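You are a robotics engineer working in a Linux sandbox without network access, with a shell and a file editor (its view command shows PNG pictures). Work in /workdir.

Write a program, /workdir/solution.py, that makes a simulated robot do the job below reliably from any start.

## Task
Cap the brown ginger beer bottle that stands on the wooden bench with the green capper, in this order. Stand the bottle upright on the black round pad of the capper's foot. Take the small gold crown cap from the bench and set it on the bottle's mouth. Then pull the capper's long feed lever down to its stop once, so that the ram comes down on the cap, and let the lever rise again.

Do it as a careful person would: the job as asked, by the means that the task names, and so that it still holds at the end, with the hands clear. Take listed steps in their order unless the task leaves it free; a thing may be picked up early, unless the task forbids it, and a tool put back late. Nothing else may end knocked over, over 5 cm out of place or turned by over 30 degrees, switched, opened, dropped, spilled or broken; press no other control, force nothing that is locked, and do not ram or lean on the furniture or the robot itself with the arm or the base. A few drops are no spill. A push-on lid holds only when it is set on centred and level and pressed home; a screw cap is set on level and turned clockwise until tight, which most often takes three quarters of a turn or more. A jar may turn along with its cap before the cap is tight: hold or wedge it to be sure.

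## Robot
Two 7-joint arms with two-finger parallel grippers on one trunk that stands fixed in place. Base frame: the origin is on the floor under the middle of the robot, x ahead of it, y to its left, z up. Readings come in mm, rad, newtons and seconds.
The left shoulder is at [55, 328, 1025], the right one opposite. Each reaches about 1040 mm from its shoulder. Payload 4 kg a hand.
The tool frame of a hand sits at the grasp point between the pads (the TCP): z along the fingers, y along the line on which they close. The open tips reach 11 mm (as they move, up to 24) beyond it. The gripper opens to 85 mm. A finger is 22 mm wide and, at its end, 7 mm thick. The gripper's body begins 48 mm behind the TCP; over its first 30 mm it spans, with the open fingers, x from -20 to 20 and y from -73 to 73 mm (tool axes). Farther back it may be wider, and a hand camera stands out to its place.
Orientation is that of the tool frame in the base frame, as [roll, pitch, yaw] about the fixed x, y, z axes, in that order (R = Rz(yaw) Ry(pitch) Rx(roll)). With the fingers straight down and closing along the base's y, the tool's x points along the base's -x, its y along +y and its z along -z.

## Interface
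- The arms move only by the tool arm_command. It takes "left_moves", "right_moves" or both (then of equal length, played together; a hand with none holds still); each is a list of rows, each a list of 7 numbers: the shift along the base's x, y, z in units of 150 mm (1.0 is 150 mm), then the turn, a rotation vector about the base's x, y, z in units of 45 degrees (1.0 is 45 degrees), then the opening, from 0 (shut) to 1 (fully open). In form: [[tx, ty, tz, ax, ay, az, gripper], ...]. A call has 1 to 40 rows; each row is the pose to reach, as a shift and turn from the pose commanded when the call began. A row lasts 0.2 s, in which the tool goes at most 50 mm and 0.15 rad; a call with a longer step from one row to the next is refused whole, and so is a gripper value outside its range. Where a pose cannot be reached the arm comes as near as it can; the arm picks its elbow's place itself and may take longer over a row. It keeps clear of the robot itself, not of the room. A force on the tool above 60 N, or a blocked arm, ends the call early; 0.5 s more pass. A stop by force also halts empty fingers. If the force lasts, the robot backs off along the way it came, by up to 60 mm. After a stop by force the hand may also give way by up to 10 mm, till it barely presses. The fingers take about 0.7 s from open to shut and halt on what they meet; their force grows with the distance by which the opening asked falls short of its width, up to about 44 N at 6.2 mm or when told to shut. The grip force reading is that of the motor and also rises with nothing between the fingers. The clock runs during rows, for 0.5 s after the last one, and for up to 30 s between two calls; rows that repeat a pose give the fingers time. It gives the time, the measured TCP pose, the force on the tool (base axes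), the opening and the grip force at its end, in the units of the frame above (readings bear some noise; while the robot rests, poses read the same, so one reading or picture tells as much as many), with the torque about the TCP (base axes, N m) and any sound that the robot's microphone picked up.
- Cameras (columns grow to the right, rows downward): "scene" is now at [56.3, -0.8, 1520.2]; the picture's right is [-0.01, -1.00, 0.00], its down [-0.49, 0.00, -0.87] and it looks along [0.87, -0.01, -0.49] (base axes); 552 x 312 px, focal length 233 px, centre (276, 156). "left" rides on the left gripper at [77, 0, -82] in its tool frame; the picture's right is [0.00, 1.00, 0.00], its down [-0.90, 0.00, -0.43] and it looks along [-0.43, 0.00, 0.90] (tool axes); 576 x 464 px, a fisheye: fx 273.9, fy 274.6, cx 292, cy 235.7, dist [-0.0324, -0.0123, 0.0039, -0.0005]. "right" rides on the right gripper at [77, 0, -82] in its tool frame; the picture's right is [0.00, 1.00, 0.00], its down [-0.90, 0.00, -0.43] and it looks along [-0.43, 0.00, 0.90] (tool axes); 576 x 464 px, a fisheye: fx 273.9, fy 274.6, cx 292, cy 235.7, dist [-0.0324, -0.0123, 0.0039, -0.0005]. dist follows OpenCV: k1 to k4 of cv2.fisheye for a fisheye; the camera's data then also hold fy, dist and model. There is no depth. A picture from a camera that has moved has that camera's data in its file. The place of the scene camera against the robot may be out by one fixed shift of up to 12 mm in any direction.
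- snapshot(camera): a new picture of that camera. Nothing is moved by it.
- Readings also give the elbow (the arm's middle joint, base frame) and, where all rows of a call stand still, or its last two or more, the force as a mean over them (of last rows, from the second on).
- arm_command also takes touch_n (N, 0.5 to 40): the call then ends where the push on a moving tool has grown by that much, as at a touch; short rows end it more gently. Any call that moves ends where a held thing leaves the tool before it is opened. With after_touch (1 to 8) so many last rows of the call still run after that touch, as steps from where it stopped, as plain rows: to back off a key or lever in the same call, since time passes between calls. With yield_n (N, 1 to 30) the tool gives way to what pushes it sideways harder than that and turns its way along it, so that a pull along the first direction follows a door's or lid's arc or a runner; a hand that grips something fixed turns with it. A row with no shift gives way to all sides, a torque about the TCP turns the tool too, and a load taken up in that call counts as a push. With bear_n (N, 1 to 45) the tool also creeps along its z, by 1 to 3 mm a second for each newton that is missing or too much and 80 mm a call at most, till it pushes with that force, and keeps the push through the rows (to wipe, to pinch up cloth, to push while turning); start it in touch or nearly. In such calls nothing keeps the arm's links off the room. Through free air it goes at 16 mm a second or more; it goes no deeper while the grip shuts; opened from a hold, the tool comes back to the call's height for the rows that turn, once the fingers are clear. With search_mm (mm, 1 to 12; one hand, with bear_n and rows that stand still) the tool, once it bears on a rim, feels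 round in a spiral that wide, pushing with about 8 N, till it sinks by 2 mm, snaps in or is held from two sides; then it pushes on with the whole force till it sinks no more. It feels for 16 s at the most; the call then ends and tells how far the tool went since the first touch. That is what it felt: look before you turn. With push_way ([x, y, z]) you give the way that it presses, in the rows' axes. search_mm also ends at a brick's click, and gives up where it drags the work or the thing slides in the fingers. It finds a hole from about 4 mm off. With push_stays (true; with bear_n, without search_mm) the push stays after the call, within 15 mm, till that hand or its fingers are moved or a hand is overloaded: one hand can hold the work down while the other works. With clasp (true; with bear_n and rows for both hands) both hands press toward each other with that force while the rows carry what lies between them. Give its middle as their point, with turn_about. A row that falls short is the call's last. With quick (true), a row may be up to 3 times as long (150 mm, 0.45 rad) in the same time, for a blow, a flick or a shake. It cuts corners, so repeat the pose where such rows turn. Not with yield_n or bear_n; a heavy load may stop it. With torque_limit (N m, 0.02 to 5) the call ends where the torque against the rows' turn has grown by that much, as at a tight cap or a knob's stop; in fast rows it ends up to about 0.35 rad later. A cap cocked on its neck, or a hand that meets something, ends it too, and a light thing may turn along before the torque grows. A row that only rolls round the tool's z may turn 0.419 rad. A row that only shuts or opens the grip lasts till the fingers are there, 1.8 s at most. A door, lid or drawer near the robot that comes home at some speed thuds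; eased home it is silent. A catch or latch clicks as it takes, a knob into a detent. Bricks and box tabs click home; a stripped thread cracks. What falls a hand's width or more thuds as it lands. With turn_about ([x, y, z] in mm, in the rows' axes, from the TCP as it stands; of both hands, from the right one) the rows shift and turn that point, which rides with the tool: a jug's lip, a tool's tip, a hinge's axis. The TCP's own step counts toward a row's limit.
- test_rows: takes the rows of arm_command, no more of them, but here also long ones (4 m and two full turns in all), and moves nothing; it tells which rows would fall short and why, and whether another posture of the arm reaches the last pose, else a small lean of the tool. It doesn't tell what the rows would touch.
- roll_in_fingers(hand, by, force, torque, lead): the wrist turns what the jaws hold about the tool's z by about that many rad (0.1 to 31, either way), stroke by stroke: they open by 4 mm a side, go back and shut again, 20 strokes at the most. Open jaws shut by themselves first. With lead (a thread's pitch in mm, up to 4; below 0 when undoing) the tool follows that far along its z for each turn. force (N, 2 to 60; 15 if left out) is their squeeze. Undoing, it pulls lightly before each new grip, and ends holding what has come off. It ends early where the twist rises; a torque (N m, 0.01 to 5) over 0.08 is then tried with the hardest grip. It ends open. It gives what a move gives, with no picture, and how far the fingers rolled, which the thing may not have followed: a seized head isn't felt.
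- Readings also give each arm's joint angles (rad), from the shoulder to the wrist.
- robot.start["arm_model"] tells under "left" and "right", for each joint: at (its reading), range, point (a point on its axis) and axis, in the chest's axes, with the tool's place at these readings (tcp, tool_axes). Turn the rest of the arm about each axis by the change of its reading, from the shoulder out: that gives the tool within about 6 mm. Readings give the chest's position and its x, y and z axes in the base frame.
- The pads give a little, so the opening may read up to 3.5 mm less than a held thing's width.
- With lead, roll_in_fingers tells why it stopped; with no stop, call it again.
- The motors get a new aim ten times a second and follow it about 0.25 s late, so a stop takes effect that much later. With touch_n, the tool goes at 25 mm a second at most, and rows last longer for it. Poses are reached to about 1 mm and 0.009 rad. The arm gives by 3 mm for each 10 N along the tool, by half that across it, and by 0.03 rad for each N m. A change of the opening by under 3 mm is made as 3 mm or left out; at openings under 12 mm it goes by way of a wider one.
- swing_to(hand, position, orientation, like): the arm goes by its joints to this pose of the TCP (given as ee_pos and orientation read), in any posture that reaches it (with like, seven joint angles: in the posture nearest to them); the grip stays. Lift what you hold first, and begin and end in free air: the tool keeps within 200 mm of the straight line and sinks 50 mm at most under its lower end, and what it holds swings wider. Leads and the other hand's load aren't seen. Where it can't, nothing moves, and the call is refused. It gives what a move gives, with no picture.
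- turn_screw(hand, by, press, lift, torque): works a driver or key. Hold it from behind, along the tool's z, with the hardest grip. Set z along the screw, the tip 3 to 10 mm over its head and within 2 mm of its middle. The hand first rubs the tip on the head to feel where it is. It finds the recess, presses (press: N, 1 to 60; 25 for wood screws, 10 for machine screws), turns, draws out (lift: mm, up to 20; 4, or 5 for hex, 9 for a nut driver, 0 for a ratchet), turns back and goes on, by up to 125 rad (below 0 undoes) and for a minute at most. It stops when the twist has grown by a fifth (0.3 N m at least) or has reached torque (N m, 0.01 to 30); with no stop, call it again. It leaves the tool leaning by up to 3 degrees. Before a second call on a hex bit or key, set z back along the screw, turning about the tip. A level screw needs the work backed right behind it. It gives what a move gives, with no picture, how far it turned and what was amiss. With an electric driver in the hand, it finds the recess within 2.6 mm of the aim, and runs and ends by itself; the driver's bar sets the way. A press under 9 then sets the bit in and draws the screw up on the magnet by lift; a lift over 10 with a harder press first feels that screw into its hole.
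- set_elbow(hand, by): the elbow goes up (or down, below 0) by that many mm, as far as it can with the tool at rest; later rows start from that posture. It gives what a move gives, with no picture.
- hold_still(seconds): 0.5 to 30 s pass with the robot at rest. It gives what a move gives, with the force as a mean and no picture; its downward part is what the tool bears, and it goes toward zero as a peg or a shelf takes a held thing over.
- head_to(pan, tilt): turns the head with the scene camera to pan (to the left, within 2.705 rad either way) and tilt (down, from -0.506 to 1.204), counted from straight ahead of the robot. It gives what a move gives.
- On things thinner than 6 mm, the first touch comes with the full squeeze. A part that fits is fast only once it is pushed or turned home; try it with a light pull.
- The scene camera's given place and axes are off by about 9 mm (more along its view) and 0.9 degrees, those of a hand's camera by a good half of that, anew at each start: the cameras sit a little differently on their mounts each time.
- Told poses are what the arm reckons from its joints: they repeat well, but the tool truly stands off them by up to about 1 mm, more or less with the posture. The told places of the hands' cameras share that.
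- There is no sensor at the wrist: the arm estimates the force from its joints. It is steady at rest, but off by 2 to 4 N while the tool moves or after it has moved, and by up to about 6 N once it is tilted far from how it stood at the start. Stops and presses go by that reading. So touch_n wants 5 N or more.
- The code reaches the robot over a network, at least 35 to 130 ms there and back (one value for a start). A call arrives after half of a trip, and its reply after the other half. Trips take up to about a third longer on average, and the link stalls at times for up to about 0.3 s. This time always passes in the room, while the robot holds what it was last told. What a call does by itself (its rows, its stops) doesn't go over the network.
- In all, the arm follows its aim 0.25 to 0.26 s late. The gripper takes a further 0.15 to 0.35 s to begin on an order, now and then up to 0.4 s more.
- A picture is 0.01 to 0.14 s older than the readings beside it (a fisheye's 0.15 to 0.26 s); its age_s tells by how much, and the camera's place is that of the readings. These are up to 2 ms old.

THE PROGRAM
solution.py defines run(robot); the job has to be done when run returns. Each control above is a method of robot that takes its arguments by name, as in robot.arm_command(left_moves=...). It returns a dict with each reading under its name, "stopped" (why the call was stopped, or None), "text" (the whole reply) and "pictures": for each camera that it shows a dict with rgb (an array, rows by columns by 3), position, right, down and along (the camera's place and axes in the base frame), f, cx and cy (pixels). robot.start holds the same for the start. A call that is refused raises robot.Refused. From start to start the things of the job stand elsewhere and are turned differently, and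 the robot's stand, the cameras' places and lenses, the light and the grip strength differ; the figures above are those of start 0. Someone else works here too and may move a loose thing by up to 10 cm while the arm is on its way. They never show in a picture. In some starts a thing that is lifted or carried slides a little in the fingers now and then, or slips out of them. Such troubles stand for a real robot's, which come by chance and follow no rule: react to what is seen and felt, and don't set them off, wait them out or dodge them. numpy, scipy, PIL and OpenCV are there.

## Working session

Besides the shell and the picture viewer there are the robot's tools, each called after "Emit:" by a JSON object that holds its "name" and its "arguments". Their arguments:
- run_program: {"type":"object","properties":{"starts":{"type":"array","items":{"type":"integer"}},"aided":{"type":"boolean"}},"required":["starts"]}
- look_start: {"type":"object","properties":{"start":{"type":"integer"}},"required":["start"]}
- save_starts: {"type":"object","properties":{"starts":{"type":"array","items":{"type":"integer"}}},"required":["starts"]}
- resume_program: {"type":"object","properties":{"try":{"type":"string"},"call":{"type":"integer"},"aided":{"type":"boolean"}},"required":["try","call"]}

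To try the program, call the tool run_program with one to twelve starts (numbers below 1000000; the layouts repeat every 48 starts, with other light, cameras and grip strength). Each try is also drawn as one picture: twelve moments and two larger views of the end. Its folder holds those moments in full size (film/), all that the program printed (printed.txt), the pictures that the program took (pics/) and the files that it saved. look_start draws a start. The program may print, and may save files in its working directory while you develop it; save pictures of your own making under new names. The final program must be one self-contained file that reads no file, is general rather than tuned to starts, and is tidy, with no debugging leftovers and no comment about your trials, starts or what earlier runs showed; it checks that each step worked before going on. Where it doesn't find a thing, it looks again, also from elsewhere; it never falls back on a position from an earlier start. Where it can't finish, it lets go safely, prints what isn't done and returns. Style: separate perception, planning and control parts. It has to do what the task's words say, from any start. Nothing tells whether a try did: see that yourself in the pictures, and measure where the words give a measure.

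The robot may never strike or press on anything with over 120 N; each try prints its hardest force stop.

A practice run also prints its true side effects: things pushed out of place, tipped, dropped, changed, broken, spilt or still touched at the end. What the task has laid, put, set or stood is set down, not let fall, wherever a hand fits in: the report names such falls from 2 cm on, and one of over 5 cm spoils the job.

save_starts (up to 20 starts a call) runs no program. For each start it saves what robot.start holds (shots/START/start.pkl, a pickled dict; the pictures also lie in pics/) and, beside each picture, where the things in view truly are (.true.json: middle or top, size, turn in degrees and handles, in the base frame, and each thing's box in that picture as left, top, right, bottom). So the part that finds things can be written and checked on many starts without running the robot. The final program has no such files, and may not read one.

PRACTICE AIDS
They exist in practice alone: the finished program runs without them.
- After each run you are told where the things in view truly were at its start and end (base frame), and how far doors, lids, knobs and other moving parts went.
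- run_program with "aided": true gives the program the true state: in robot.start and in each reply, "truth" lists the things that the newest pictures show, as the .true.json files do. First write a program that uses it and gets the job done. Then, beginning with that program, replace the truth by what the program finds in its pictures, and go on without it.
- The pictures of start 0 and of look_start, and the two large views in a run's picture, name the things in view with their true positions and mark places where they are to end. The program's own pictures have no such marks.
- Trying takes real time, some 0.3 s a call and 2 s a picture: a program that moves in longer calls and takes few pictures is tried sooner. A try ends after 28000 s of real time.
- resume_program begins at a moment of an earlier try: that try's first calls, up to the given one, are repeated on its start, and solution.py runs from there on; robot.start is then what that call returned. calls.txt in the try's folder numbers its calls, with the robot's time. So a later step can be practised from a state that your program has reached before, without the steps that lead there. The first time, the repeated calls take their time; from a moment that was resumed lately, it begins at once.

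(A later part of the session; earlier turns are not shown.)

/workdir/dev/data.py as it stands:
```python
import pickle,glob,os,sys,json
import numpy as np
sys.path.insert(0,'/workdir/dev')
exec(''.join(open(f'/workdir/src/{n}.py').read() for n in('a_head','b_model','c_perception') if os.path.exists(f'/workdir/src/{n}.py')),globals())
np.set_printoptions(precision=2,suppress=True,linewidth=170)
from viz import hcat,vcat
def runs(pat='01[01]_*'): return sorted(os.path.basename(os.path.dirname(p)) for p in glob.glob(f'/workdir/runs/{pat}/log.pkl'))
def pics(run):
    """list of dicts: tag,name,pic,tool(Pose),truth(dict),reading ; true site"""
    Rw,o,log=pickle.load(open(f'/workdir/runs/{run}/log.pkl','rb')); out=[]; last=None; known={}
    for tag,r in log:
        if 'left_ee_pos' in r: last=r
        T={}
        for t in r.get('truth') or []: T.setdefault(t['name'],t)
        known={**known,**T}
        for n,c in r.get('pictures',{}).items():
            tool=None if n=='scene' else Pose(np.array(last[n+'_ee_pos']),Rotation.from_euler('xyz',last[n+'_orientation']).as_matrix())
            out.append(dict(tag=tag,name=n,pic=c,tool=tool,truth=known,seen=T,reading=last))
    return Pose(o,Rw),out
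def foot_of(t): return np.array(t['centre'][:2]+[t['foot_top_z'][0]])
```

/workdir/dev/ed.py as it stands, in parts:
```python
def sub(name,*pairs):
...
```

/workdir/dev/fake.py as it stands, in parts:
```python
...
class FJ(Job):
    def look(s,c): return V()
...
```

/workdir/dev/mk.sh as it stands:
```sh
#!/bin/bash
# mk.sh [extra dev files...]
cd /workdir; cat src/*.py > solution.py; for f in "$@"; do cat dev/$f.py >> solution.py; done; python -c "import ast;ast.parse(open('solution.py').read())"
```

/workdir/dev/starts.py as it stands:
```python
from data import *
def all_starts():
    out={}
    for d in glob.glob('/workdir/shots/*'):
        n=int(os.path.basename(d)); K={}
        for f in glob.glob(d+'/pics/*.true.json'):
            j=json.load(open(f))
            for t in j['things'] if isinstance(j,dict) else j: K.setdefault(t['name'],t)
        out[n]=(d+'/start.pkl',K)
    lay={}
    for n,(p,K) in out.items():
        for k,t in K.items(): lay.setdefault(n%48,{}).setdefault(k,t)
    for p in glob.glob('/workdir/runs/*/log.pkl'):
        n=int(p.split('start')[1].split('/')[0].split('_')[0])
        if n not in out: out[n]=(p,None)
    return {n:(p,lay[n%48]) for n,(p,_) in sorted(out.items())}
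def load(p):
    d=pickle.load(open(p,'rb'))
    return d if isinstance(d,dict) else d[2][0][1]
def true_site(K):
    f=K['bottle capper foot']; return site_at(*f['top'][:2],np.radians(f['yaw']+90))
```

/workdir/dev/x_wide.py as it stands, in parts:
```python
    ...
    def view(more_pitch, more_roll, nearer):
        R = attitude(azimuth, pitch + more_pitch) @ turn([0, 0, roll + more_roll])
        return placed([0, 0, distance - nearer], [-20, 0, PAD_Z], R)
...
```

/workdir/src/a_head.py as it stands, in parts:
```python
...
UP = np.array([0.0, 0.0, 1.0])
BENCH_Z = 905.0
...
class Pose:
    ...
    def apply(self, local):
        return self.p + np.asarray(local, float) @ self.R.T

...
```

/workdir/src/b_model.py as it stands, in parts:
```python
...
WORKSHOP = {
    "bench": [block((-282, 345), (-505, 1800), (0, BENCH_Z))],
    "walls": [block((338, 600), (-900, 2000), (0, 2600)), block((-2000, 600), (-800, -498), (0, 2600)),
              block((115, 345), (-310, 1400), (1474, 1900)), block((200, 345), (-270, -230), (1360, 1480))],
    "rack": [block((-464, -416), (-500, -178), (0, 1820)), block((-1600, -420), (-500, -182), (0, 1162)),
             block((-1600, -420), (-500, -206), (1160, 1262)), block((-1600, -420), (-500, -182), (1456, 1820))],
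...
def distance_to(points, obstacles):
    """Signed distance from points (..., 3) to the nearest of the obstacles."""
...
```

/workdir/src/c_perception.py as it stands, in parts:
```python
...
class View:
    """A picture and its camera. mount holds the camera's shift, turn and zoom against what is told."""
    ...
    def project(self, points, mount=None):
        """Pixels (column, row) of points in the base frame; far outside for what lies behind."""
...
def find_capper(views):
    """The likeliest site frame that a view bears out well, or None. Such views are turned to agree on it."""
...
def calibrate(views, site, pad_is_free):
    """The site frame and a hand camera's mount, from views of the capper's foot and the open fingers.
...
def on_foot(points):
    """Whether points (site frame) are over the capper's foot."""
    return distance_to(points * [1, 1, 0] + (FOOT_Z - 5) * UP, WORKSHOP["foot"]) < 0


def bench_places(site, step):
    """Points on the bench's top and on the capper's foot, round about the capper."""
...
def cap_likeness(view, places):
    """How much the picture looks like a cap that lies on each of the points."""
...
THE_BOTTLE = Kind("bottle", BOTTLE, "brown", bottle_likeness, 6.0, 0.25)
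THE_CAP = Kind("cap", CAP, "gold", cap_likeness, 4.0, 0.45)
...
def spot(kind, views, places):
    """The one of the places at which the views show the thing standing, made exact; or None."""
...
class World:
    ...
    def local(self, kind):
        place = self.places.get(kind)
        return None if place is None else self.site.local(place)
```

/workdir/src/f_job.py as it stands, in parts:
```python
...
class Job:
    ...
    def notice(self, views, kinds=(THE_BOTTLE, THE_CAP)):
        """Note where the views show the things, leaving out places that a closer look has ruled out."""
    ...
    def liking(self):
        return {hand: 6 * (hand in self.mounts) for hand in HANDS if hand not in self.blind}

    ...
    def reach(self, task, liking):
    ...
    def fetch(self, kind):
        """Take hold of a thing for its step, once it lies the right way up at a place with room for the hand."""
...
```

View /workdir/runs/039_start2041/film.png

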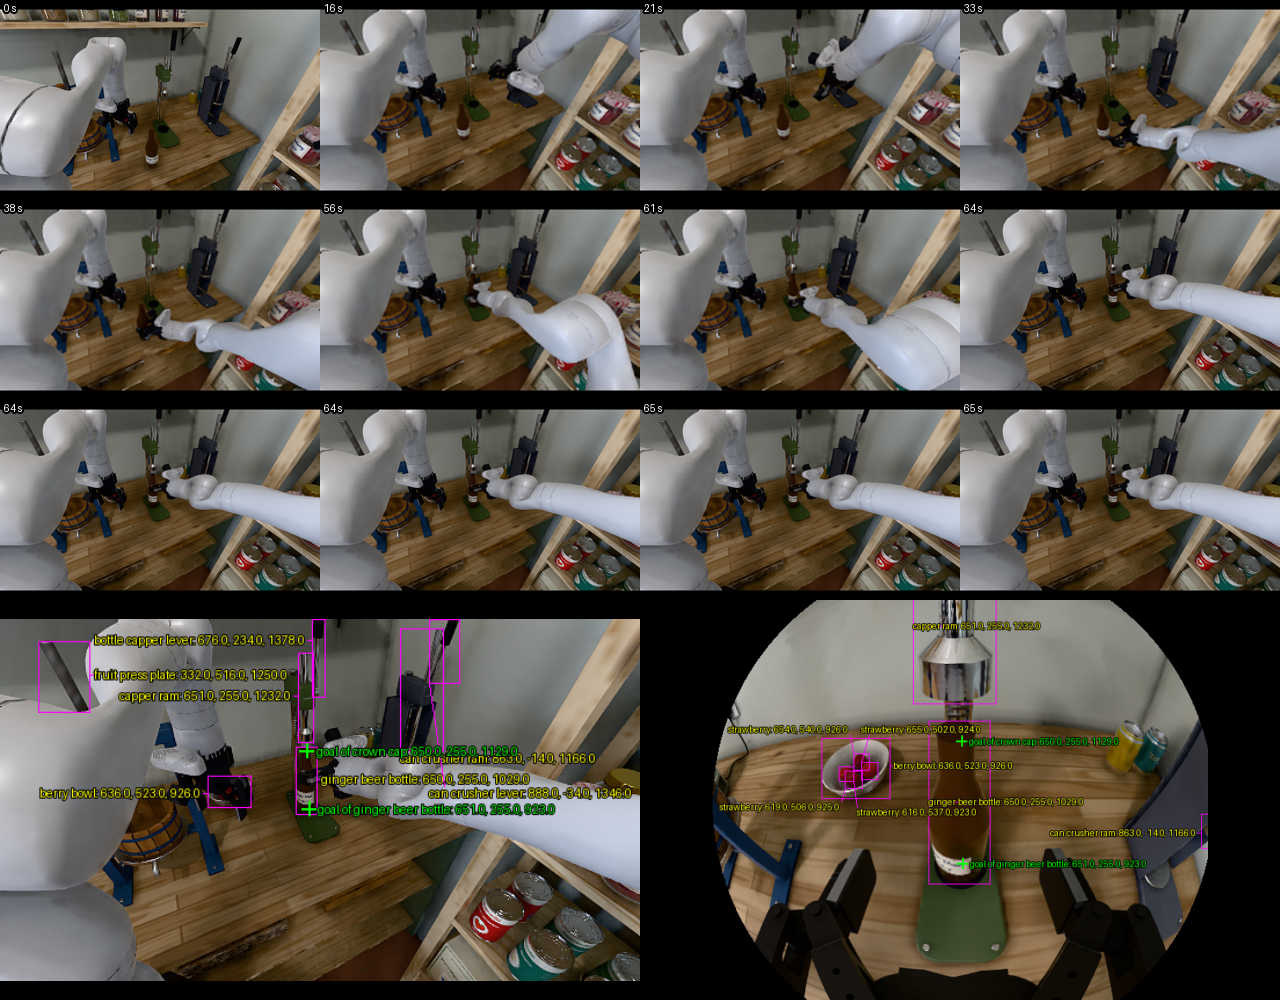

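```bash
cd /workdir; tail -14 runs/039_start2041/calls.txt; ls runs/039_start2041/pics/*.png | xargs -n1 basename | tr '\n' ' '; sed -n '/^def appraise/,/^def survey_keys/p' src/d_plan.py | head -150
```

```text
27 55.8 s arm_command
28 57.4 s arm_command
29 59.0 s arm_command
30 60.9 s arm_command
31 61.0 s snapshot
32 63.3 s arm_command
33 63.4 s snapshot
34 63.5 s snapshot
35 63.7 s snapshot
36 63.9 s snapshot
37 64.2 s snapshot
38 64.4 s snapshot
39 64.6 s snapshot
40 64.8 s snapshot
000_left.png 000_right.png 000_scene.png 008_right.png 010_right.png 013_right.png 017_right.png 020_right.png 024_right.png 026_right.png 028_right.png 031_right.png 033_right.png 040_right.png 042_right.png 043_scene.png 044_scene.png 045_scene.png 046_scene.png 047_scene.png 048_scene.png 049_scene.png def appraise(arm, sketches, q, legs):
    """Track each sketch from its first posture in q, as the arm would.

    legs gives the number of samples and the space on the way to each key. Returns the
    indices of the sketches that get through, their least room and their merit.
    """
    rows = np.arange(len(sketches))
    if not len(rows):
        return rows, rows, rows
    p = np.array([[key.p for key in s.keys.values()] for s in sketches])
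    R = np.array([[key.R for key in s.keys.values()] for s in sketches])
    room, ease = legs[0][1].clearance(q), arm.ease(q)
    keep = room > LEAST_ROOM
    rows, q, room, ease = rows[keep], q[keep], room[keep], ease[keep]
    for k, (samples, space) in enumerate(legs[1:]):
        twist = rotvec(R[:, k + 1] @ R[:, k].transpose(0, 2, 1))
        for part in np.arange(1, samples + 1) / samples:
            if not len(rows):
                return rows, room, room
            aim = p[rows, k] + part * (p[rows, k + 1] - p[rows, k])
            after, reached = arm.solve(q, aim, turn(part * twist[rows]) @ R[rows, k], 3)
            reached &= np.abs(after - q).max(1) < 0.6
            room, ease = np.minimum(room, space.clearance(after)), np.minimum(ease, arm.ease(after))
            keep = reached & (room > LEAST_ROOM) & (ease > LEAST_LEEWAY)
            rows, q, room, ease = rows[keep], after[keep], room[keep], ease[keep]
    merit = np.minimum(room, GOOD_ROOM) + 50 * np.minimum(ease, 0.3) - [sketches[i].cost for i in rows]
    return rows, room, merit


def rank(hand, arm, sketches, legs, now, rng, seeds=9):
    """Plans for the sketches, best first."""
    def in_reach(sketch):
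        wrists = np.array([key.p - WRIST_TO_TCP * key.R[:, 2] for key in sketch.keys.values()])
        spans = np.linalg.norm(wrists - arm.points[1], axis=1)
        return 245 < spans.min() and spans.max() < 728
    sketches = [s for s in sketches if in_reach(s)]
    if not sketches:
        return []
    which, q = first_postures(arm, [s.first for s in sketches], now, rng, seeds)
    rows, room, merit = appraise(arm, [sketches[i] for i in which], q, legs)
    score = merit - 1.5 * np.abs(q[rows] - now).max(1)
    return [Plan(hand, sketches[which[rows[i]]], q[rows[i]], room[i], score[i]) for i in np.argsort(-score)[:80]]


def first_postures(arm, poses, now, rng, seeds):
    """Some postures for each pose, and the index of the pose for each; like poses share theirs."""
    p, R = np.array([pose.p for pose in poses]), np.array([pose.R for pose in poses])
    tags = np.round(np.hstack([p, 100 * R.reshape(-1, 9)]))
    _, leaders, group = np.unique(tags, axis=0, return_index=True, return_inverse=True)
    tries = 3 * seeds
    leaders = np.repeat(leaders, tries)
    q = rng.uniform(arm.low + 0.3, arm.high - 0.3, (len(leaders), 7))
    q[:, 1] *= 0.6
    q[::tries] = now
    q, reached = arm.solve(q, p[leaders], R[leaders], 25)
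    q = (q + np.pi) % (2 * np.pi) - np.pi
    elbow_up = arm.forward(q)[2][:, 3, 2] > arm.points[1, 2] - 60
    good = (reached & elbow_up & (arm.ease(q) > LEAST_LEEWAY)).reshape(-1, tries)
    picks = [(i, g * tries + k) for i, g in enumerate(group.ravel()) for k in np.flatnonzero(good[g])[:seeds]]
    picks = np.array(picks, int).reshape(-1, 2)
    return picks[:, 0], q[picks[:, 1]]


class Router:
    """A tree of the ways that one arm can take from its present posture.

    The arm answers any motion of its tool with the least motion of its joints. So along each
    branch the tool goes as on a straight line in joint space, and the joints are tracked the
    way the arm will move them.
    """

    WISHED_ROOM = 55.0
    NEEDED_ROOM = 16.0

    def __init__(self, space, start, rng):
        self.space, self.arm, self.rng = space, space.arm, rng
        self.trails = [start[None]]
        self.nodes, self.costs, self.rooms = start[None], np.zeros(1), space.clearance(start)

    def grow(self, sources, targets, goals=False):
        """Add branches from the source nodes toward the targets.

        Returns for each its new node (or -1) and whether the tool got there.
        """
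        first, n = self.nodes[sources], len(sources)
        q, room, cost = first.copy(), self.rooms[sources], self.costs[sources]
        span, part = np.abs(targets - first).max(1) + 1e-9, np.zeros(n)
        end_room = self.space.clearance(targets) - 4 if goals else np.full(n, np.inf)
        steps, alive = [[] for _ in range(n)], np.arange(n)
        while len(alive):
            stride = np.clip(room[alive] / 800, 0.02, 0.08)
            ahead = np.minimum(1, part[alive] + stride / span[alive])
            p, R, _, _ = self.arm.forward(first[alive] + ahead[:, None] * (targets - first)[alive])
            after, fine = self.arm.solve(q[alive], p, R, 2)
            moved, free = np.abs(after - q[alive]).max(1), self.space.clearance(after)
            needed = np.minimum(self.rooms[0] - 1.5 + 40 * np.linalg.norm(after - self.nodes[0], axis=1),
                                end_room[alive] + 40 * (1 - ahead) * span[alive])
            fine &= free >= np.minimum(needed, self.NEEDED_ROOM)
            fine &= (moved < 1.7 * stride) & (self.arm.ease(after) > np.minimum(LEAST_LEEWAY, self.arm.ease(q[alive])))
            alive = alive[fine]
            q[alive], room[alive], part[alive] = after[fine], free[fine], ahead[fine]
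            cost[alive] += moved[fine] * (1 + (np.maximum(self.WISHED_ROOM - free[fine], 0) / 9) ** 2)
            for i in alive:
                steps[i].append(q[i].copy())
            alive = alive[part[alive] < 1]
        kept = np.array([len(s) > 3 for s in steps]) & (room > self.NEEDED_ROOM + 6) | (part >= 1)
        new = np.where(kept, len(self.nodes) + np.cumsum(kept) - 1, -1)
        self.trails += [np.vstack([self.trails[sources[i]], *steps[i]]) for i in np.flatnonzero(kept)]
        self.nodes = np.vstack([self.nodes, q[kept]])
        self.costs, self.rooms = np.append(self.costs, cost[kept]), np.append(self.rooms, room[kept])
        return new, part >= 1

    def explore(self, goals, count):
        """Branch out at random, mostly on the way to the goals. Returns the new nodes."""
        rng = self.rng
        a = self.nodes[rng.integers(len(self.nodes), size=count) * (rng.random(count) < 0.6)]
        b = goals[rng.integers(len(goals), size=count)]
        share = rng.random((count, 1)) * (rng.random((count, 1)) < 0.7)
        targets = a + share * (b - a) + rng.choice([0.25, 0.5, 0.9], (count, 1)) * rng.normal(size=(count, 7))
        targets = np.clip(targets, self.arm.low + 0.25, self.arm.high - 0.25)
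        ways = np.abs(targets[:, None] - self.nodes).max(2)
        new, _ = self.grow(np.argmin(2 * ways + 0.5 * self.costs, axis=1), targets)
        return new[new >= 0]

    def arrivals(self, goals, count=110):
        """Round by round, the nodes at which the tool has come to a goal's pose, and those goals."""
        sources, which = np.zeros(len(goals), int), np.arange(len(goals))
        while True:
            new, there = self.grow(sources, goals[which], goals=True)
            yield new[there], which[there]
            fresh = self.explore(goals, count)
            sources = self.rng.choice(fresh, count) if len(fresh) else np.zeros(count, int)
            ways = np.abs(self.nodes[sources, None] - goals).max(2)
            which = np.argmin(ways + 1.5 * self.rng.random(ways.shape), axis=1)


def route(now, plans, legs, rng, rounds=12):
    """The best of the plans that the arm can get to, with the trail of postures that leads there."""
    router, best = Router(legs[0][1], now, rng), None
    arrivals = router.arrivals(np.array([plan.posture for plan in plans]))
    for k, (nodes, which) in zip(range(rounds), arrivals):
        sketches = [plans[i].sketch for i in which]
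        for i, room, merit in zip(*appraise(router.arm, sketches, router.nodes[nodes], legs)):
            score = merit - 0.6 * router.costs[nodes[i]]
            if best is None or score > best.score:
                best = Plan(plans[0].hand, sketches[i], router.nodes[nodes[i]], room, score, router.trails[nodes[i]])
        if best and best.score > plans[0].score - 2.5 * k:
            break
    return best
```

```bash
cd /workdir; sed -n '/^class Planner/,$p' src/d_plan.py
```

```text
class Planner:
    """Chooses the hand, its hold, its posture and its way there for a task."""

    def __init__(self, world, arms, posture_of):
        self.world, self.arms, self.posture_of = world, arms, posture_of
        self.tasks = Tasks(world)
        self.rng = np.random.default_rng(0)

    def bottle_obstacles(self, wide):
        foot, heights = self.world.local(THE_BOTTLE), (BENCH_Z, PAD_Z + BOTTLE_HEIGHT)
        if foot is None:
            return [block((-282, 120), (-450, 420), heights)]
        if wide and np.linalg.norm(foot[:2]) > 10:
            return [post(foot[0], foot[1], STRAY_RADIUS, (BENCH_Z, foot[2] + BOTTLE_HEIGHT))]
        return bottle_blocks(foot)

    def space(self, hand, leg, alone=False):
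        obstacles = {**WORKSHOP, "bottle": self.bottle_obstacles(leg.wide)}
        far = [name for name in obstacles if name not in leg.near + leg.met + leg.without]
        far, near, met = ([b for name in names for b in obstacles[name]] for names in (far, leg.near, leg.met))
        other = other_hand(hand)
        middles, radii = self.arms[other].spheres(self.posture_of(other), FULL_OPENING)
        other_arm = (middles[:, :1], radii[:1]) if alone else (middles, radii)
        return Space(self.arms[hand], self.world.site, far, near, met, other_arm, leg)

    def tracks(self, hand, task, alone=False):
        return [(leg.samples, self.space(hand, leg, alone)) for leg in task.legs]

    def options(self, hand, task):
        tracks = self.tracks(hand, task, alone=True)
        return rank(hand, self.arms[hand], task.sketches, tracks, self.posture_of(hand), self.rng)

    def choose(self, task, liking):
        """The best plan for a task, or None. liking names the hands that may do it, each with a bonus."""
        options = {hand: self.options(hand, task) for hand in liking}
        hopes = {hand: plans[0].score + liking[hand] for hand, plans in options.items() if plans}
        best, worth = None, -np.inf
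        for hand in sorted(hopes, key=hopes.get, reverse=True):
            for alone, toll in ((False, 0), (True, 5), (True, 5)):
                if hopes[hand] - toll < worth + 4:
                    break
                plan = route(self.posture_of(hand), options[hand], self.tracks(hand, task, alone), self.rng)
                if plan is None or plan.score + liking[hand] - toll <= worth:
                    continue
                plan.task = task
                plan.aside = self.make_way(plan) if alone else None
                if not alone or plan.aside is not None:
                    best, worth = plan, plan.score + liking[hand] - toll
                    if plan.room > options[hand][0].room - 5:
                        break
        return best

    def choose_hold(self, kind, liking, wished_room):
        """A plan that takes the thing for its step or, where that has less room than wished, to a handier place."""
        source = self.world.local(kind)
        direct = self.choose(self.tasks.of(kind, source), liking)
        room = direct.room if direct else 0.0
        if room >= wished_room:
            return direct
        taken = [place for place in map(self.world.local, (THE_BOTTLE, THE_CAP)) if place is not None]
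        targets = [np.array([x, y, BENCH_Z]) for x, y in HANDY_PLACES]
        for target in sorted(targets, key=lambda target: np.linalg.norm(target - source)):
            task = self.tasks.detour(kind, source, target)
            if task is None or min(np.linalg.norm((target - place)[:2]) for place in taken) < 60:
                continue
            later = self.choose_from(kind, target, liking)
            if later and later.room > max(room + 8, FAIR_ROOM + 2):
                detour = self.choose(task, liking)
                if detour and detour.room > room + 6:
                    return detour
        return direct

    def choose_from(self, kind, place, liking):
        """The plan that there would be if the thing stood at another place."""
        world = replace(self.world, places={**self.world.places, kind: self.world.site.apply(place)})
        return Planner(world, self.arms, self.posture_of).choose(self.tasks.of(kind, place), liking)

    def sweep(self, plan):
        """Spheres that cover all the room that a plan's arm and its load pass through."""
        arm, keys = self.arms[plan.hand], list(plan.sketch.keys.values())
        work = arm.track(plan.posture, interpolate(keys, 40, 0.15))
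        middles, radii = arm.spheres(np.vstack([plan.trail[::-2], work]), FULL_OPENING)
        parts = [(middles[:, radii > 18], radii[radii > 18] + 10)]
        parts += [bottle_spheres(np.linspace(a.p, b.p, 5), leg.grip_height)
                  for a, b, leg in zip(keys, keys[1:], plan.task.legs[1:]) if leg.grip_height]
        return (np.hstack([middles.reshape(1, -1, 3) for middles, _ in parts]),
                np.hstack([np.tile(radii, len(middles)) for middles, radii in parts]))

    def make_way(self, plan):
        """A trail that takes the other arm out of a plan's way, or None."""
        hand, sweep = other_hand(plan.hand), self.sweep(plan)
        space, now = self.space(hand, ROAMING), self.posture_of(hand)

        def gaps(postures):
            return np.array([apart(*space.arm.spheres(q, FULL_OPENING), *sweep)[0] for q in postures])
        goals = np.clip(now + self.rng.normal(0, 1.1, (3000, 7)), space.arm.low + 0.3, space.arm.high - 0.3)
        goals = goals[(space.clearance(goals) > 35) & (space.arm.ease(goals) > 0.25)]
        goals = goals[np.argsort(np.abs(goals - now).max(1))[:400]]
        widths = gaps(goals)
        enough = min(40.0, widths.max(initial=0) - 4)
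        if enough < 6:
            return None
        router, best, score = Router(space, now, self.rng), None, -np.inf
        for k in range(12):
            nodes = router.explore(goals[widths > enough][:40], 110)
            for node, gap in zip(nodes, gaps(router.nodes[nodes])):
                merit = min(gap - enough, 70) / 8 + min(router.rooms[node], 70) / 10 - router.costs[node]
                if gap > enough and merit > score:
                    best, score = router.trails[node], merit
            if score > 12 - 2 * k:
                break
        return best

    def keeps_clear(self, hand, trail, leg):
        """Whether the arm, as it stands now, can follow the rest of a trail about as freely as planned."""
        arm, space = self.arms[hand], self.space(hand, leg)
        postures = arm.track(self.posture_of(hand), map(arm.pose, trail))[1:]
        roomy = space.clearance(postures) > np.minimum(space.clearance(trail) - 4, Router.NEEDED_ROOM - 4)
        return roomy.all() and (arm.ease(postures) > np.minimum(arm.ease(trail), LEAST_LEEWAY) - 0.04).all()

    def roomiest(self, hand, ways):
        """Of some short ways from where the arm stands, the one with most room."""
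        arm, now = self.arms[hand], self.posture_of(hand)
        space = self.space(hand, Leg(0, FULL_OPENING, without=("bottle",)))

        def room(way):
            postures = arm.track(now, interpolate([arm.pose(now), *way], 15, 0.1))[1:]
            return min(space.clearance(postures).min(), 300 * arm.ease(postures).min())
        return max(ways, key=room)

    def allows(self, plan):
        """Whether the arm, as it stands now at the first key, has room for the rest of the plan."""
        tracks = self.tracks(plan.hand, plan.task)
        _, room, _ = appraise(self.arms[plan.hand], [plan.sketch], self.posture_of(plan.hand)[None], tracks)
        return len(room) > 0 and room[0] > min(plan.room - 5, FAIR_ROOM - 3)
```

```bash
cd /workdir/dev; cat > t_2041.py <<'EOF'
from data import *
from starts import all_starts,true_site
import cv2
run=sys.argv[1]; n=int(run.split('start')[1]); K=all_starts()[n%48][1]; S=true_site(K)
def V(p,m=None):
    j=json.load(open(p[:-4]+'.json')); j['rgb']=cv2.imread(p)[...,::-1].copy(); return View(j,m)
ps=sorted(glob.glob(f'/workdir/runs/{run}/pics/*.png'))
print('true cap',S.local(K['crown cap']['centre']))
vs=[V(p) for p in ps[:3]]; s0=find_capper(vs)
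f=spot(THE_CAP,vs,bench_places(s0,4.)); print('start',None if f is None else S.local(f))
vs=[V(p) for p in ps[3:6]]; site,m=calibrate(vs,s0,True)
for v in vs: v.mount=m
f=spot(THE_CAP,vs,bench_places(site,4.)); print('survey',None if f is None else S.local(f))
for p in ps:
    if 'scene' in p:
        v=V(p); pl=bench_places(site,4.); f=spot(THE_CAP,[v],pl); print(os.path.basename(p),None if f is None else (S.local(f),v.project(f)),cap_likeness(v,pl).max())
im=cv2.resize(cv2.imread(ps[-1]),None,fx=2.5,fy=2.5,interpolation=cv2.INTER_CUBIC)
if f is not None: cv2.circle(im,tuple(int(x*2.5) for x in v.project(f)),18,(0,0,255),1)
cv2.circle(im,tuple(int(x*2.5) for x in v.project(np.array(K['crown cap']['centre']))),18,(0,255,0),1)
cv2.imwrite('/tmp/s.png',im)
EOF
python t_2041.py 039_start2041; sed -n '/^WORKSHOP/,/^}/p' ../src/b_model.py; grep -n "HANDY_PLACES =" -A2 ../src/d_plan.py
```

```text
true cap [-113.14 -253.14  908.  ]
start [-120.96 -240.96  905.  ]
survey [-111.07 -253.04  905.  ]
000_scene.png (array([-103.5 , -231.95,  905.  ]), array([356.7 , 211.69])) 0.6633953
043_scene.png (array([ 231.38, -365.06,  905.  ]), array([314.86, 114.43])) 0.3408483
044_scene.png (array([ 232.41, -366.89,  905.  ]), array([315.05, 114.24])) 0.3781957
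045_scene.png None 0.38838872
046_scene.png (array([ 230.82, -363.88,  905.  ]), array([314.72, 114.54])) 0.43225098
047_scene.png (array([ 215.64, -347.2 ,  905.  ]), array([313.63, 116.79])) 0.31449613
048_scene.png (array([ 228.91, -362.23,  905.  ]), array([314.66, 114.8 ])) 0.3618699
049_scene.png (array([ 230.51, -363.71,  905.  ]), array([314.73, 114.57])) 0.35021055
WORKSHOP = {
    "bench": [block((-282, 345), (-505, 1800), (0, BENCH_Z))],
    "walls": [block((338, 600), (-900, 2000), (0, 2600)), block((-2000, 600), (-800, -498), (0, 2600)),
              block((115, 345), (-310, 1400), (1474, 1900)), block((200, 345), (-270, -230), (1360, 1480))],
    "rack": [block((-464, -416), (-500, -178), (0, 1820)), block((-1600, -420), (-500, -182), (0, 1162)),
             block((-1600, -420), (-500, -206), (1160, 1262)), block((-1600, -420), (-500, -182), (1456, 1820))],
    "fruit press": [block((-52, -28), (293, 527), (905, 1293)), post(-40, 410, 90, (980, 1262)),
                    block((-160, -40), (398, 422), (960, 1020)), post(-40, 410, 12, (1290, 1445)),
                    block((-130, 10), (365, 455), (1285, 1360))],
    "can crusher": [block((-48, 48), (-392, -288), (905, 1285)), post(-40, -340, 45, (905, 1285)),
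                    block((-84, 48), (-390, -290), (1040, 1285)), block((-66, -5), (-390, -325), (1280, 1450))],
    "plates": [block((-146, 20), (-368, -315), (905, 921), 30), block((-112, 32), (285, 325), (905, 915)),
               block((-112, 32), (495, 535), (905, 915))],
    "stock": [post(179, 200, 73, (905, 955)), block((180, 280), (-350, -175), (905, 1035)),
              post(106, 800, 112, (905, 1095)), block((-10, 340), (930, 1800), (905, 1120))],
    "foot": [block((x, x + 30), (0.1 * x - 14.5, 14.5 - 0.1 * x), (905, FOOT_Z), 30.6) for x in range(-104, 75, 30)],
    "column": [block((46, 104), (-12, 12), (905, 1320))],
    "head": [block((-22, 94), (-22, 22), (1243, 1308)), post(0, 0, 9, (1185, 1367)),
             block((6, 30), (-42, -20), (1265, 1290))],
    "bell": [post(0, 0, 18, (1162, 1190))],
    "lever": [block((-2, 22), (-39, -27), (1277, 1395)), block((-22, 14), (-45, -21), (1390, 1478))],
}
26:HANDY_PLACES = [(-195, 0), (-195, 95), (-110, 135), (-195, -95), (-110, -135), (-205, 190), (-30, 125), (-30, -125),
27-                (-240, -320)]
28-
```

View /tmp/s.png

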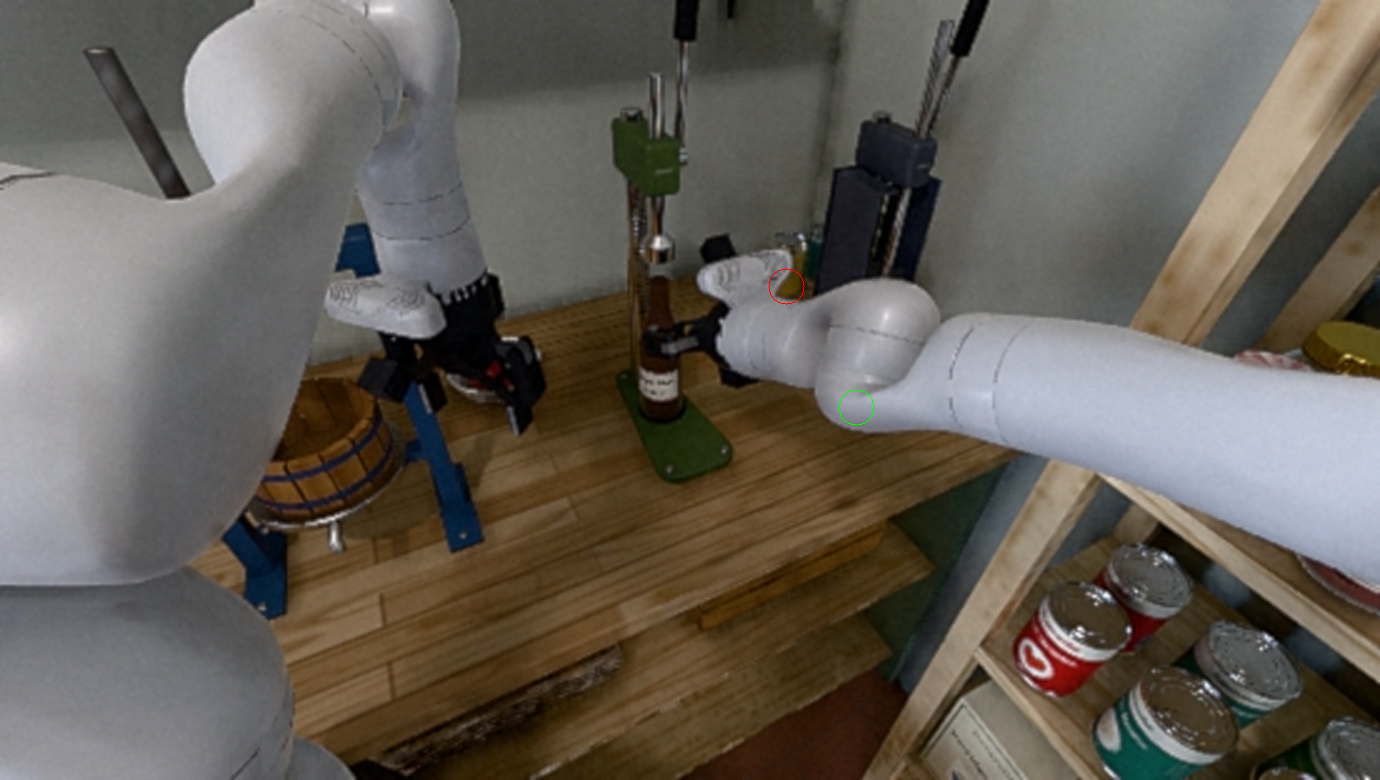

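```bash
cd /workdir/dev; cat ed.py; cat > t_fp.py <<'EOF'
from data import *
from multiprocessing import Pool
def f(run):
    try: S,P=pics(run)
    except Exception: return []
    out=[]; mounts={}
    try: _,_,mounts=pickle.load(open(f'/workdir/runs/{run}/mounts.pkl','rb'))
    except Exception: pass
    pl={k:bench_places(S,k.step) for k in(THE_CAP,THE_BOTTLE)}
    for i,p in enumerate(P):
        if not(p['tag'].startswith('snapshot') or p['tag']=='start') or 'watch' in p['tag'] or 'sees_capped' in p['tag']: continue
        v=View(p['pic'],mounts.get(p['name']))
        for k,n in((THE_CAP,'crown cap'),(THE_BOTTLE,'ginger beer bottle')):
            t=p['truth'].get(n) or next((q['truth'][n] for q in P[i:] if n in q['truth']),None)
            if t is None: continue
            c=np.array(t['centre'],float); places=pl[k]
            places=places[np.linalg.norm((places-c)[:,:2],axis=1)>60]
            g=spot(k,[v],places)
            out.append(None if g is None or np.linalg.norm((g-c)[:2])<45 else (k.name,run,i,p['name'],p['tag'][9:22],S.local(g)[:2].round(),S.local(c).round()))
    return out
if __name__=='__main__':
    with Pool(2) as p: R=sum(p.map(f,runs('02[3-6]*')+runs('03[23]*')),[])
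    F=[r for r in R if r]; print(len(R),len(F)); pickle.dump(F,open('/tmp/fp.pkl','wb'))
    from collections import Counter
    print(Counter((r[0],r[3]=='scene','on' if r[6][2]>1100 else 'off',tuple((r[5]//60*60).astype(int).tolist())) for r in F).most_common(40))
EOF
time timeout 560 python t_fp.py
```

```text
def sub(name,*pairs):
    p=f'/workdir/src/{name}.py'; s=open(p).read()
    for a,b in zip(pairs[::2],pairs[1::2]):
        if isinstance(a,tuple):
            i=s.index(a[0]); j=s.index(a[1],i); s=s[:i]+b+s[j:]
        else:
            assert s.count(a)==1,(name,a,s.count(a)); s=s.replace(a,b)
    open(p,'w').write(s)
1702 118
[(('bottle', True, 'off', (-60, 360)), 33), (('cap', True, 'off', (60, 360)), 8), (('cap', True, 'off', (60, 420)), 8), (('bottle', True, 'off', (-120, 0)), 7), (('bottle', False, 'off', (-60, 360)), 5), (('bottle', False, 'off', (-240, -300)), 4), (('bottle', False, 'off', (-240, 120)), 4), (('bottle', True, 'off', (0, 360)), 3), (('bottle', False, 'off', (-180, 120)), 3), (('bottle', True, 'off', (0, -60)), 3), (('bottle', True, 'off', (-60, 0)), 3), (('bottle', True, 'off', (-120, 60)), 3), (('bottle', True, 'off', (-60, 420)), 3), (('bottle', True, 'off', (60, -60)), 2), (('bottle', False, 'off', (-180, 180)), 2), (('bottle', False, 'off', (-120, 120)), 2), (('bottle', True, 'off', (-180, 120)), 2), (('bottle', False, 'off', (-120, 60)), 2), (('bottle', False, 'off', (-180, 60)), 2), (('cap', False, 'off', (-60, 600)), 1), (('bottle', False, 'off', (60, 120)), 1), (('cap', True, 'off', (0, 360)), 1), (('bottle', True, 'off', (-240, 60)), 1), (('cap', True, 'off', (180, -420)), 1), (('bottle', True, 'off', (-60, 120)), 1), (('bottle', False, 'off', (-60, 60)), 1), (('bottle', False, 'off', (120, -120)), 1), (('bottle', False, 'off',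 (-120, 180)), 1), (('cap', False, 'off', (120, -300)), 1), (('cap', False, 'on', (180, -420)), 1), (('bottle', True, 'off', (-60, 240)), 1), (('bottle', False, 'off', (-240, 60)), 1), (('cap', False, 'off', (-300, -60)), 1), (('bottle', False, 'off', (-120, 300)), 1), (('bottle', False, 'off', (-60, -60)), 1), (('bottle', True, 'off', (-300, 0)), 1), (('bottle', True, 'off', (-120, 240)), 1), (('bottle', False, 'off', (120, -60)), 1)]
real	1m7.517s
user	2m5.197s
sys	0m2.675s
```

```bash
cd /workdir/dev; python - <<'EOF'
from ed import sub
sub('c_perception',
('def bench_places(site, step):','    grid[on_foot(grid), 2]'),
'''def bench_places(site, kind):
    """Points on the bench's top and on the capper's foot, round about the capper, with room for a thing."""
    xs, ys = np.arange(-282, 220, kind.step), np.arange(-500, 620, kind.step)
    grid = np.array(list(itertools.product(xs, ys, [BENCH_Z])))
    furniture = [b for name in ("fruit press", "can crusher", "stock", "column") for b in WORKSHOP[name]]
    for height in (30, kind.solid.profile[-1, 1] / 2):
        grid = grid[distance_to(grid + height * UP, furniture) > 6]
''')
sub('f_job',
'places = bench_places(self.world.site, kind.step)\n','places = bench_places(self.world.site, kind)\n',
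('    def sight(self, kind, view):','    def sees_capped'),
'''    def rule_out(self, kind):
        self.ruled_out[kind].append(self.world.places.pop(kind))

    def sight(self, kind, view):
        """Take a thing's place from a close view of where it was expected. Returns it, or None."""
        found = spot(kind, [view], bench_places(self.world.site, kind))
        if found is None:
            self.rule_out(kind)
        else:
            self.world.places[kind] = found
        return found

    def look_closer(self, kind):
        """Look at a thing that no hand can get at. If it can't be looked at either, it may be something else."""
        try:
            plan = self.reach(self.planner.tasks.view(self.world.local(kind), (45, 65), 280), self.liking())
        except Setback:
            self.rule_out(kind)
        else:
            self.sight(kind, self.look(plan.hand))

''',
'''                if not closer_looks:
                    raise''','''                if not closer_looks:
                    self.rule_out(kind)
                    raise''',
'''        self.notice([self.look("scene")], [THE_CAP])
        hold = self.fetch(THE_CAP)''','''        hold = self.fetch(THE_CAP)''')
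EOF
cd ..; grep -n "world.places\|\.places" src/*.py; grep -n "bench_places" src/*.py dev/t_start.py dev/fake.py; cat dev/t_start.py
```

```text
src/c_perception.py:455:        place = self.places.get(kind)
src/d_plan.py:584:        world = replace(self.world, places={**self.world.places, kind: self.world.site.apply(place)})
src/f_job.py:87:                self.world.places[kind] = found
src/f_job.py:103:        self.ruled_out[kind].append(self.world.places.pop(kind))
src/f_job.py:111:            self.world.places[kind] = found
src/f_job.py:125:        foot = self.world.places[THE_BOTTLE]
src/f_job.py:198:            hand, expected = plan.hand, self.world.places[kind]
src/f_job.py:270:        self.world.places[hold.kind] = place
src/f_job.py:308:        self.world.places[THE_CAP] = plan.place + keys["down"].p - keys["grip"].p
src/f_job.py:349:        self.world.places[THE_BOTTLE] = pose.p if shares[1] > 0.4 else None
src/f_job.py:378:        bottle, shares = measure(THE_BOTTLE, views, Pose(self.world.places[THE_BOTTLE], np.eye(3)), [4, 4, 2, 0, 0])
src/f_job.py:380:            self.world.places[THE_BOTTLE], self.done = None, 1
src/c_perception.py:317:def bench_places(site, kind):
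src/f_job.py:82:            places = bench_places(self.world.site, kind)
src/f_job.py:107:        found = spot(kind, [view], bench_places(self.world.site, kind))
dev/t_start.py:11:        f=spot(kind,views,bench_places(s,kind.step)); r.append(-1 if f is None else round(np.linalg.norm((f-K[name]['centre'])[:2])))
from starts import *
import time
A=all_starts(); ns=list(A)[int(sys.argv[1])::2]
for n in ns:
    p,K=A[n]; st=load(p)
    if st.get('time_s',0)>0 or len(st['pictures'])<3: continue
    S=true_site(K); views=[View(q) for q in st['pictures'].values()]
    def err(s): return (round(np.linalg.norm(S.local(s.p))),round(np.degrees(rotvec(s.R@S.R.T))[2],1)) if s else (-1,0)
    s=find_capper(views); r=[]
    for kind,name in((THE_BOTTLE,'ginger beer bottle'),(THE_CAP,'crown cap')):
        f=spot(kind,views,bench_places(s,kind.step)); r.append(-1 if f is None else round(np.linalg.norm((f-K[name]['centre'])[:2])))
    print(n%48,n,*err(s),'things',*r,'single',*[err(find_capper([View(q)]))[0] for q in st['pictures'].values()],flush=True)
```

```bash
cd /workdir/dev; python - <<'EOF'
from ed import sub
sub('f_job','''        self.ruled_out[kind].append(self.world.places.pop(kind))
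''','''        self.ruled_out[kind].append(self.world.places[kind])
        self.world.places[kind] = None
''')
EOF
sed -i 's/bench_places(s,kind.step)/bench_places(s,kind)/; s/,.single.,.*\],flush=True)/,flush=True)/' t_start.py; sed -i 's/bench_places(S,k.step)/bench_places(S,k)/' t_fp.py
(python t_start.py 0 > /tmp/a0 & python t_start.py 1 > /tmp/a1; wait); cat /tmp/a0 /tmp/a1 | wc -l; cat /tmp/a0 /tmp/a1 | awk '$3>25 || $3<0 || $6>35 || $6<0 || $7>45 || $7<0' | tr '\n' ';'
cat > x_false.py <<'EOF'
def HOOK(job):
    first={THE_BOTTLE:[(200,-430,905)],THE_CAP:[(231,-365,905),(90,400,905)]}
    seek=job.seek
    def false_seek(kind):
        seek(kind)
        if first[kind] and job.mounts:
            job.world.places[kind]=job.world.site.apply(np.array(first[kind].pop(0),float)); SAY('FALSE',kind.name)
    job.seek=false_seek
    ro=job.rule_out
    job.rule_out=lambda kind:(SAY('OUT',kind.name,job.world.local(kind)),ro(kind))
    job.run()
EOF
cd ..; dev/mk.sh spy x_false
```

```text
121
40 40 7 -0.5 things 609 6;1 481 3 -0.3 things 6 -1;11 827 7 -0.1 things 54 10;Traceback (most recent call last):
  File "/workdir/dev/t_start.py", line 11, in <module>
    f=spot(kind,views,bench_places(s,kind)); r.append(-1 if f is None else round(np.linalg.norm((f-K[name]['centre'])[:2])))
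                                                                                                   ~^^^^^^
KeyError: 'crown cap'
```

Emit:
{"name": "run_program", "arguments": {"starts": [2041,2038], "aided": true}}

```text
start 2041: the program ran to its end; ended at 217 s after 105 calls; force stops 0; side effects: none; picture: runs/040_start2041/film.png
truly, at the start (base frame, mm): ginger beer bottle middle [419.0, 221.0, 1011.0], turned -62.0 degrees; bottle capper foot top [651.0, 255.0, 923.0], turned -45.0 degrees; crown cap middle [750.0, -4.0, 908.0], turned -149.0 degrees; left ginger beer bottle's neck top [419.0, 221.0, 1111.0], turned -62.0 degrees; bottle capper lever middle [676.0, 234.0, 1378.0], turned to -0.0 degrees (shut 0.0, open 85.0); jam jar middle [399.0, -344.0, 1209.0], turned -159.0 degrees; jam jar middle [470.0, -274.0, 1209.0], turned -179.0 degrees; jam jar middle [327.0, -421.0, 1209.0], turned -143.0 degrees; jam jar middle [469.0, -424.0, 1209.0], turned -118.0 degrees; jam jar middle [538.0, -351.0, 1209.0], turned -85.0 degrees; fruit press plate middle [332.0, 516.0, 1250.0], slid to 0.0 (shut 0.0, open 172.0); fruit press crank middle [298.0, 482.0, 1312.0], turned to 0.0 degrees (shut 0.0, open 360.0); jam jar middle [396.0, -494.0, 1209.0], turned -113.0 degrees; capper ram middle [651.0, 255.0, 1232.0], slid to -0.0 (shut 0.0, open 50.0); strawberry middle [619.0, 506.0, 925.0], turned -133.0 degrees; strawberry middle [616.0, 537.0, 923.0], turned 137.0 degrees
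truly, at the end (base frame, mm): ginger beer bottle middle [650.0, 254.0, 1029.0], turned -92.0 degrees; bottle capper foot top [651.0, 255.0, 923.0], turned -45.0 degrees; crown cap middle [-49497.0, -76650.0, -99997.0], turned -74.0 degrees; left ginger beer bottle's neck top [650.0, 254.0, 1129.0], turned -92.0 degrees; bottle capper lever middle [676.0, 234.0, 1378.0], turned to -0.0 degrees (shut 0.0, open 85.0); capper ram middle [651.0, 255.0, 1232.0], slid to 0.0 (shut 0.0, open 50.0); jam jar middle [470.0, -274.0, 1209.0], turned -179.0 degrees; fruit press crank middle [298.0, 482.0, 1312.0], turned to 0.0 degrees (shut 0.0, open 360.0); jam jar middle [399.0, -344.0, 1209.0], turned -159.0 degrees; food tin middle [468.0, -276.0, 895.0], turned -142.0 degrees; fruit press plate middle [332.0, 516.0, 1250.0], slid to 0.0 (shut 0.0, open 172.0); jam jar middle [538.0, -351.0, 1209.0], turned -85.0 degrees; can crusher lever middle [888.0, -34.0, 1346.0], turned to -0.0 degrees (shut 0.0, open 85.0)
truly, parts that move: bottle capper lever turns from 0 (shut) to 85 (open) degrees: -0 at the start, -0 to 54.8 on the way, -0 at the end; fruit press plate slides from 0 (shut) to 172 (open) mm: 0 at the start, 0 to 0 on the way, 0 at the end; fruit press crank turns from 0 (shut) to 360 (open) degrees: 0 at the start, 0 to 0 on the way, 0 at the end; capper ram slides from 0 (shut) to 50 (open) mm: -0 at the start, -0 to 32.2 on the way, 0 at the end; can crusher ram slides from 0 (shut) to 115 (open) mm: -0 at the start, -0 to -0 on the way, -0 at the end; can crusher lever turns from 0 (shut) to 85 (open) degrees: -0 at the start, -0 to -0 on the way, -0 at the end; ice cream maker switch turns from -9 (shut) to 9 (open) degrees: -9 at the start, -9 to -9 on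 the way, -9 at the end; ice cream maker lid turns from 0 (shut) to 100 (open) degrees: -0 at the start, -0 to -0 on the way, -0 at the end
Sr44 FALSE bottle OUT bottle [ 200. -430.  905.] Br33 [18]w59.3 [36]stood [-1.1 -0.4] [-1.4  0. ] FALSE cap OUT cap [ 231. -365.  905.] Vr80 FALSE cap Vl24 OUT cap [ 90. 400. 905.] Cr27 [61]w33.6 [83]capped (array([  1.,   1., 104.]), 0) Ll50a [101]pulled [-90. -20. 180.] a54.7 8@50.4 10@51.8 12@52.6 10@54.4 17@54.6 24@54.7 30@54.8 
[105] Done: the bottle stands capped on the pad. 
 t=217.0

start 2038: the program ran to its end; ended at 245 s after 112 calls; force stops 0; side effects: none; picture: runs/040_start2038/film.png
truly, at the start (base frame, mm): ginger beer bottle middle [430.0, -210.0, 1011.0], turned 130.0 degrees; bottle capper foot top [640.0, -330.0, 923.0], turned -90.0 degrees; crown cap middle [436.0, -329.0, 908.0], turned -86.0 degrees; left ginger beer bottle's neck top [430.0, -210.0, 1111.0], turned 130.0 degrees; bottle capper lever middle [644.0, -363.0, 1378.0], turned to -0.0 degrees (shut 0.0, open 85.0); gingham jar cover middle [498.0, 367.0, 906.0], its own corners [[581.0, 445.0, 906.0], [424.0, 450.0, 906.0], [416.0, 293.0, 906.0], [574.0, 288.0, 906.0]], 100% lying open; capper ram middle [640.0, -330.0, 1232.0], slid to -0.0 (shut 0.0, open 50.0); fruit press crank middle [552.0, 80.0, 1312.0], turned to 0.0 degrees (shut 0.0, open 360.0); fruit press plate middle [600.0, 80.0, 1250.0], slid to 0.0 (shut 0.0, open 172.0); ice cream maker switch middle [637.0, 502.0, 940.0], turned to -9.0 degrees (shut -9.0, open 9.0); gingham jar cover middle [498.0, 607.0, 905.0], its own corners [[574.0, 692.0, 906.0], [417.0, 683.0, 906.0], [423.0, 526.0, 906.0], [581.0, 535.0, 906.0]], 100% lying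 open; ice cream maker lid middle [747.0, 470.0, 1073.0], turned to -0.0 degrees (shut 0.0, open 100.0); can crusher ram middle [600.0, -670.0, 1166.0], slid to -0.0 (shut 0.0, open 115.0); food tin middle [136.0, -576.0, 895.0], turned 173.0 degrees; ice cream paddle middle [750.0, 470.0, 1010.0], turned to -0.0 degrees (shut 0.0, open 360.0); ice cream maker middle [746.0, 470.0, 986.0], turned -90.0 degrees
truly, at the end (base frame, mm): ginger beer bottle middle [640.0, -328.0, 1029.0], turned 171.0 degrees; bottle capper foot top [640.0, -330.0, 923.0], turned -90.0 degrees; crown cap middle [-89200.0, -19250.0, -99997.0], turned -32.0 degrees; left ginger beer bottle's neck top [640.0, -328.0, 1129.0], turned 171.0 degrees; bottle capper lever middle [644.0, -363.0, 1378.0], turned to -0.0 degrees (shut 0.0, open 85.0); can crusher lever middle [604.0, -703.0, 1346.0], turned to -0.0 degrees (shut 0.0, open 85.0); capper ram middle [640.0, -330.0, 1232.0], slid to 0.0 (shut 0.0, open 50.0); can crusher ram middle [600.0, -670.0, 1166.0], slid to -0.0 (shut 0.0, open 115.0); jam jar middle [138.0, -576.0, 1209.0], turned 136.0 degrees; jam jar middle [132.0, -679.0, 1209.0], turned -130.0 degrees; fruit press crank middle [552.0, 80.0, 1312.0], turned to 0.0 degrees (shut 0.0, open 360.0); fruit press plate middle [600.0, 80.0, 1250.0], slid to 0.0 (shut 0.0, open 172.0); jam jar middle [38.0, -575.0, 1209.0], turned 156.0 degrees
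truly, parts that move: bottle capper lever turns from 0 (shut) to 85 (open) degrees: -0 at the start, -0 to 54.8 on the way, -0 at the end; capper ram slides from 0 (shut) to 50 (open) mm: -0 at the start, -0 to 32.2 on the way, 0 at the end; fruit press crank turns from 0 (shut) to 360 (open) degrees: 0 at the start, 0 to 0 on the way, 0 at the end; fruit press plate slides from 0 (shut) to 172 (open) mm: 0 at the start, 0 to 0 on the way, 0 at the end; ice cream maker switch turns from -9 (shut) to 9 (open) degrees: -9 at the start, -9 to -9 on the way, -9 at the end; ice cream maker lid turns from 0 (shut) to 100 (open) degrees: -0 at the start, -0 to -0 on the way, -0 at the end; can crusher ram slides from 0 (shut) to 115 (open) mm: -0 at the start, -0 to -0 on the way, -0 at the end; ice cream paddle turns from 0 (shut) to 360 (open) degrees: -0 at the start, -0 to -0 on the way, -0 at the end
Sl34 FALSE bottle OUT bottle [ 200. -430.  905.] Bl33 Bl33 [27]w58.8 [45]stood [0.5 0.3] [0. 2.] FALSE cap OUT cap [ 231. -365.  905.] FALSE cap Vl24 OUT cap [ 90. 400. 905.] Cl23 [69]w34.0 [91]capped (array([  0.,  -1., 104.]), 0) Ll40a [108]pulled [-60.   0. 180.] a55.0 5@51.4 8@52.6 7@54.4 12@54.5 18@54.6 24@54.7 30@54.8 
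[112] Done: the bottle stands capped on the pad. 
 t=244.5
```

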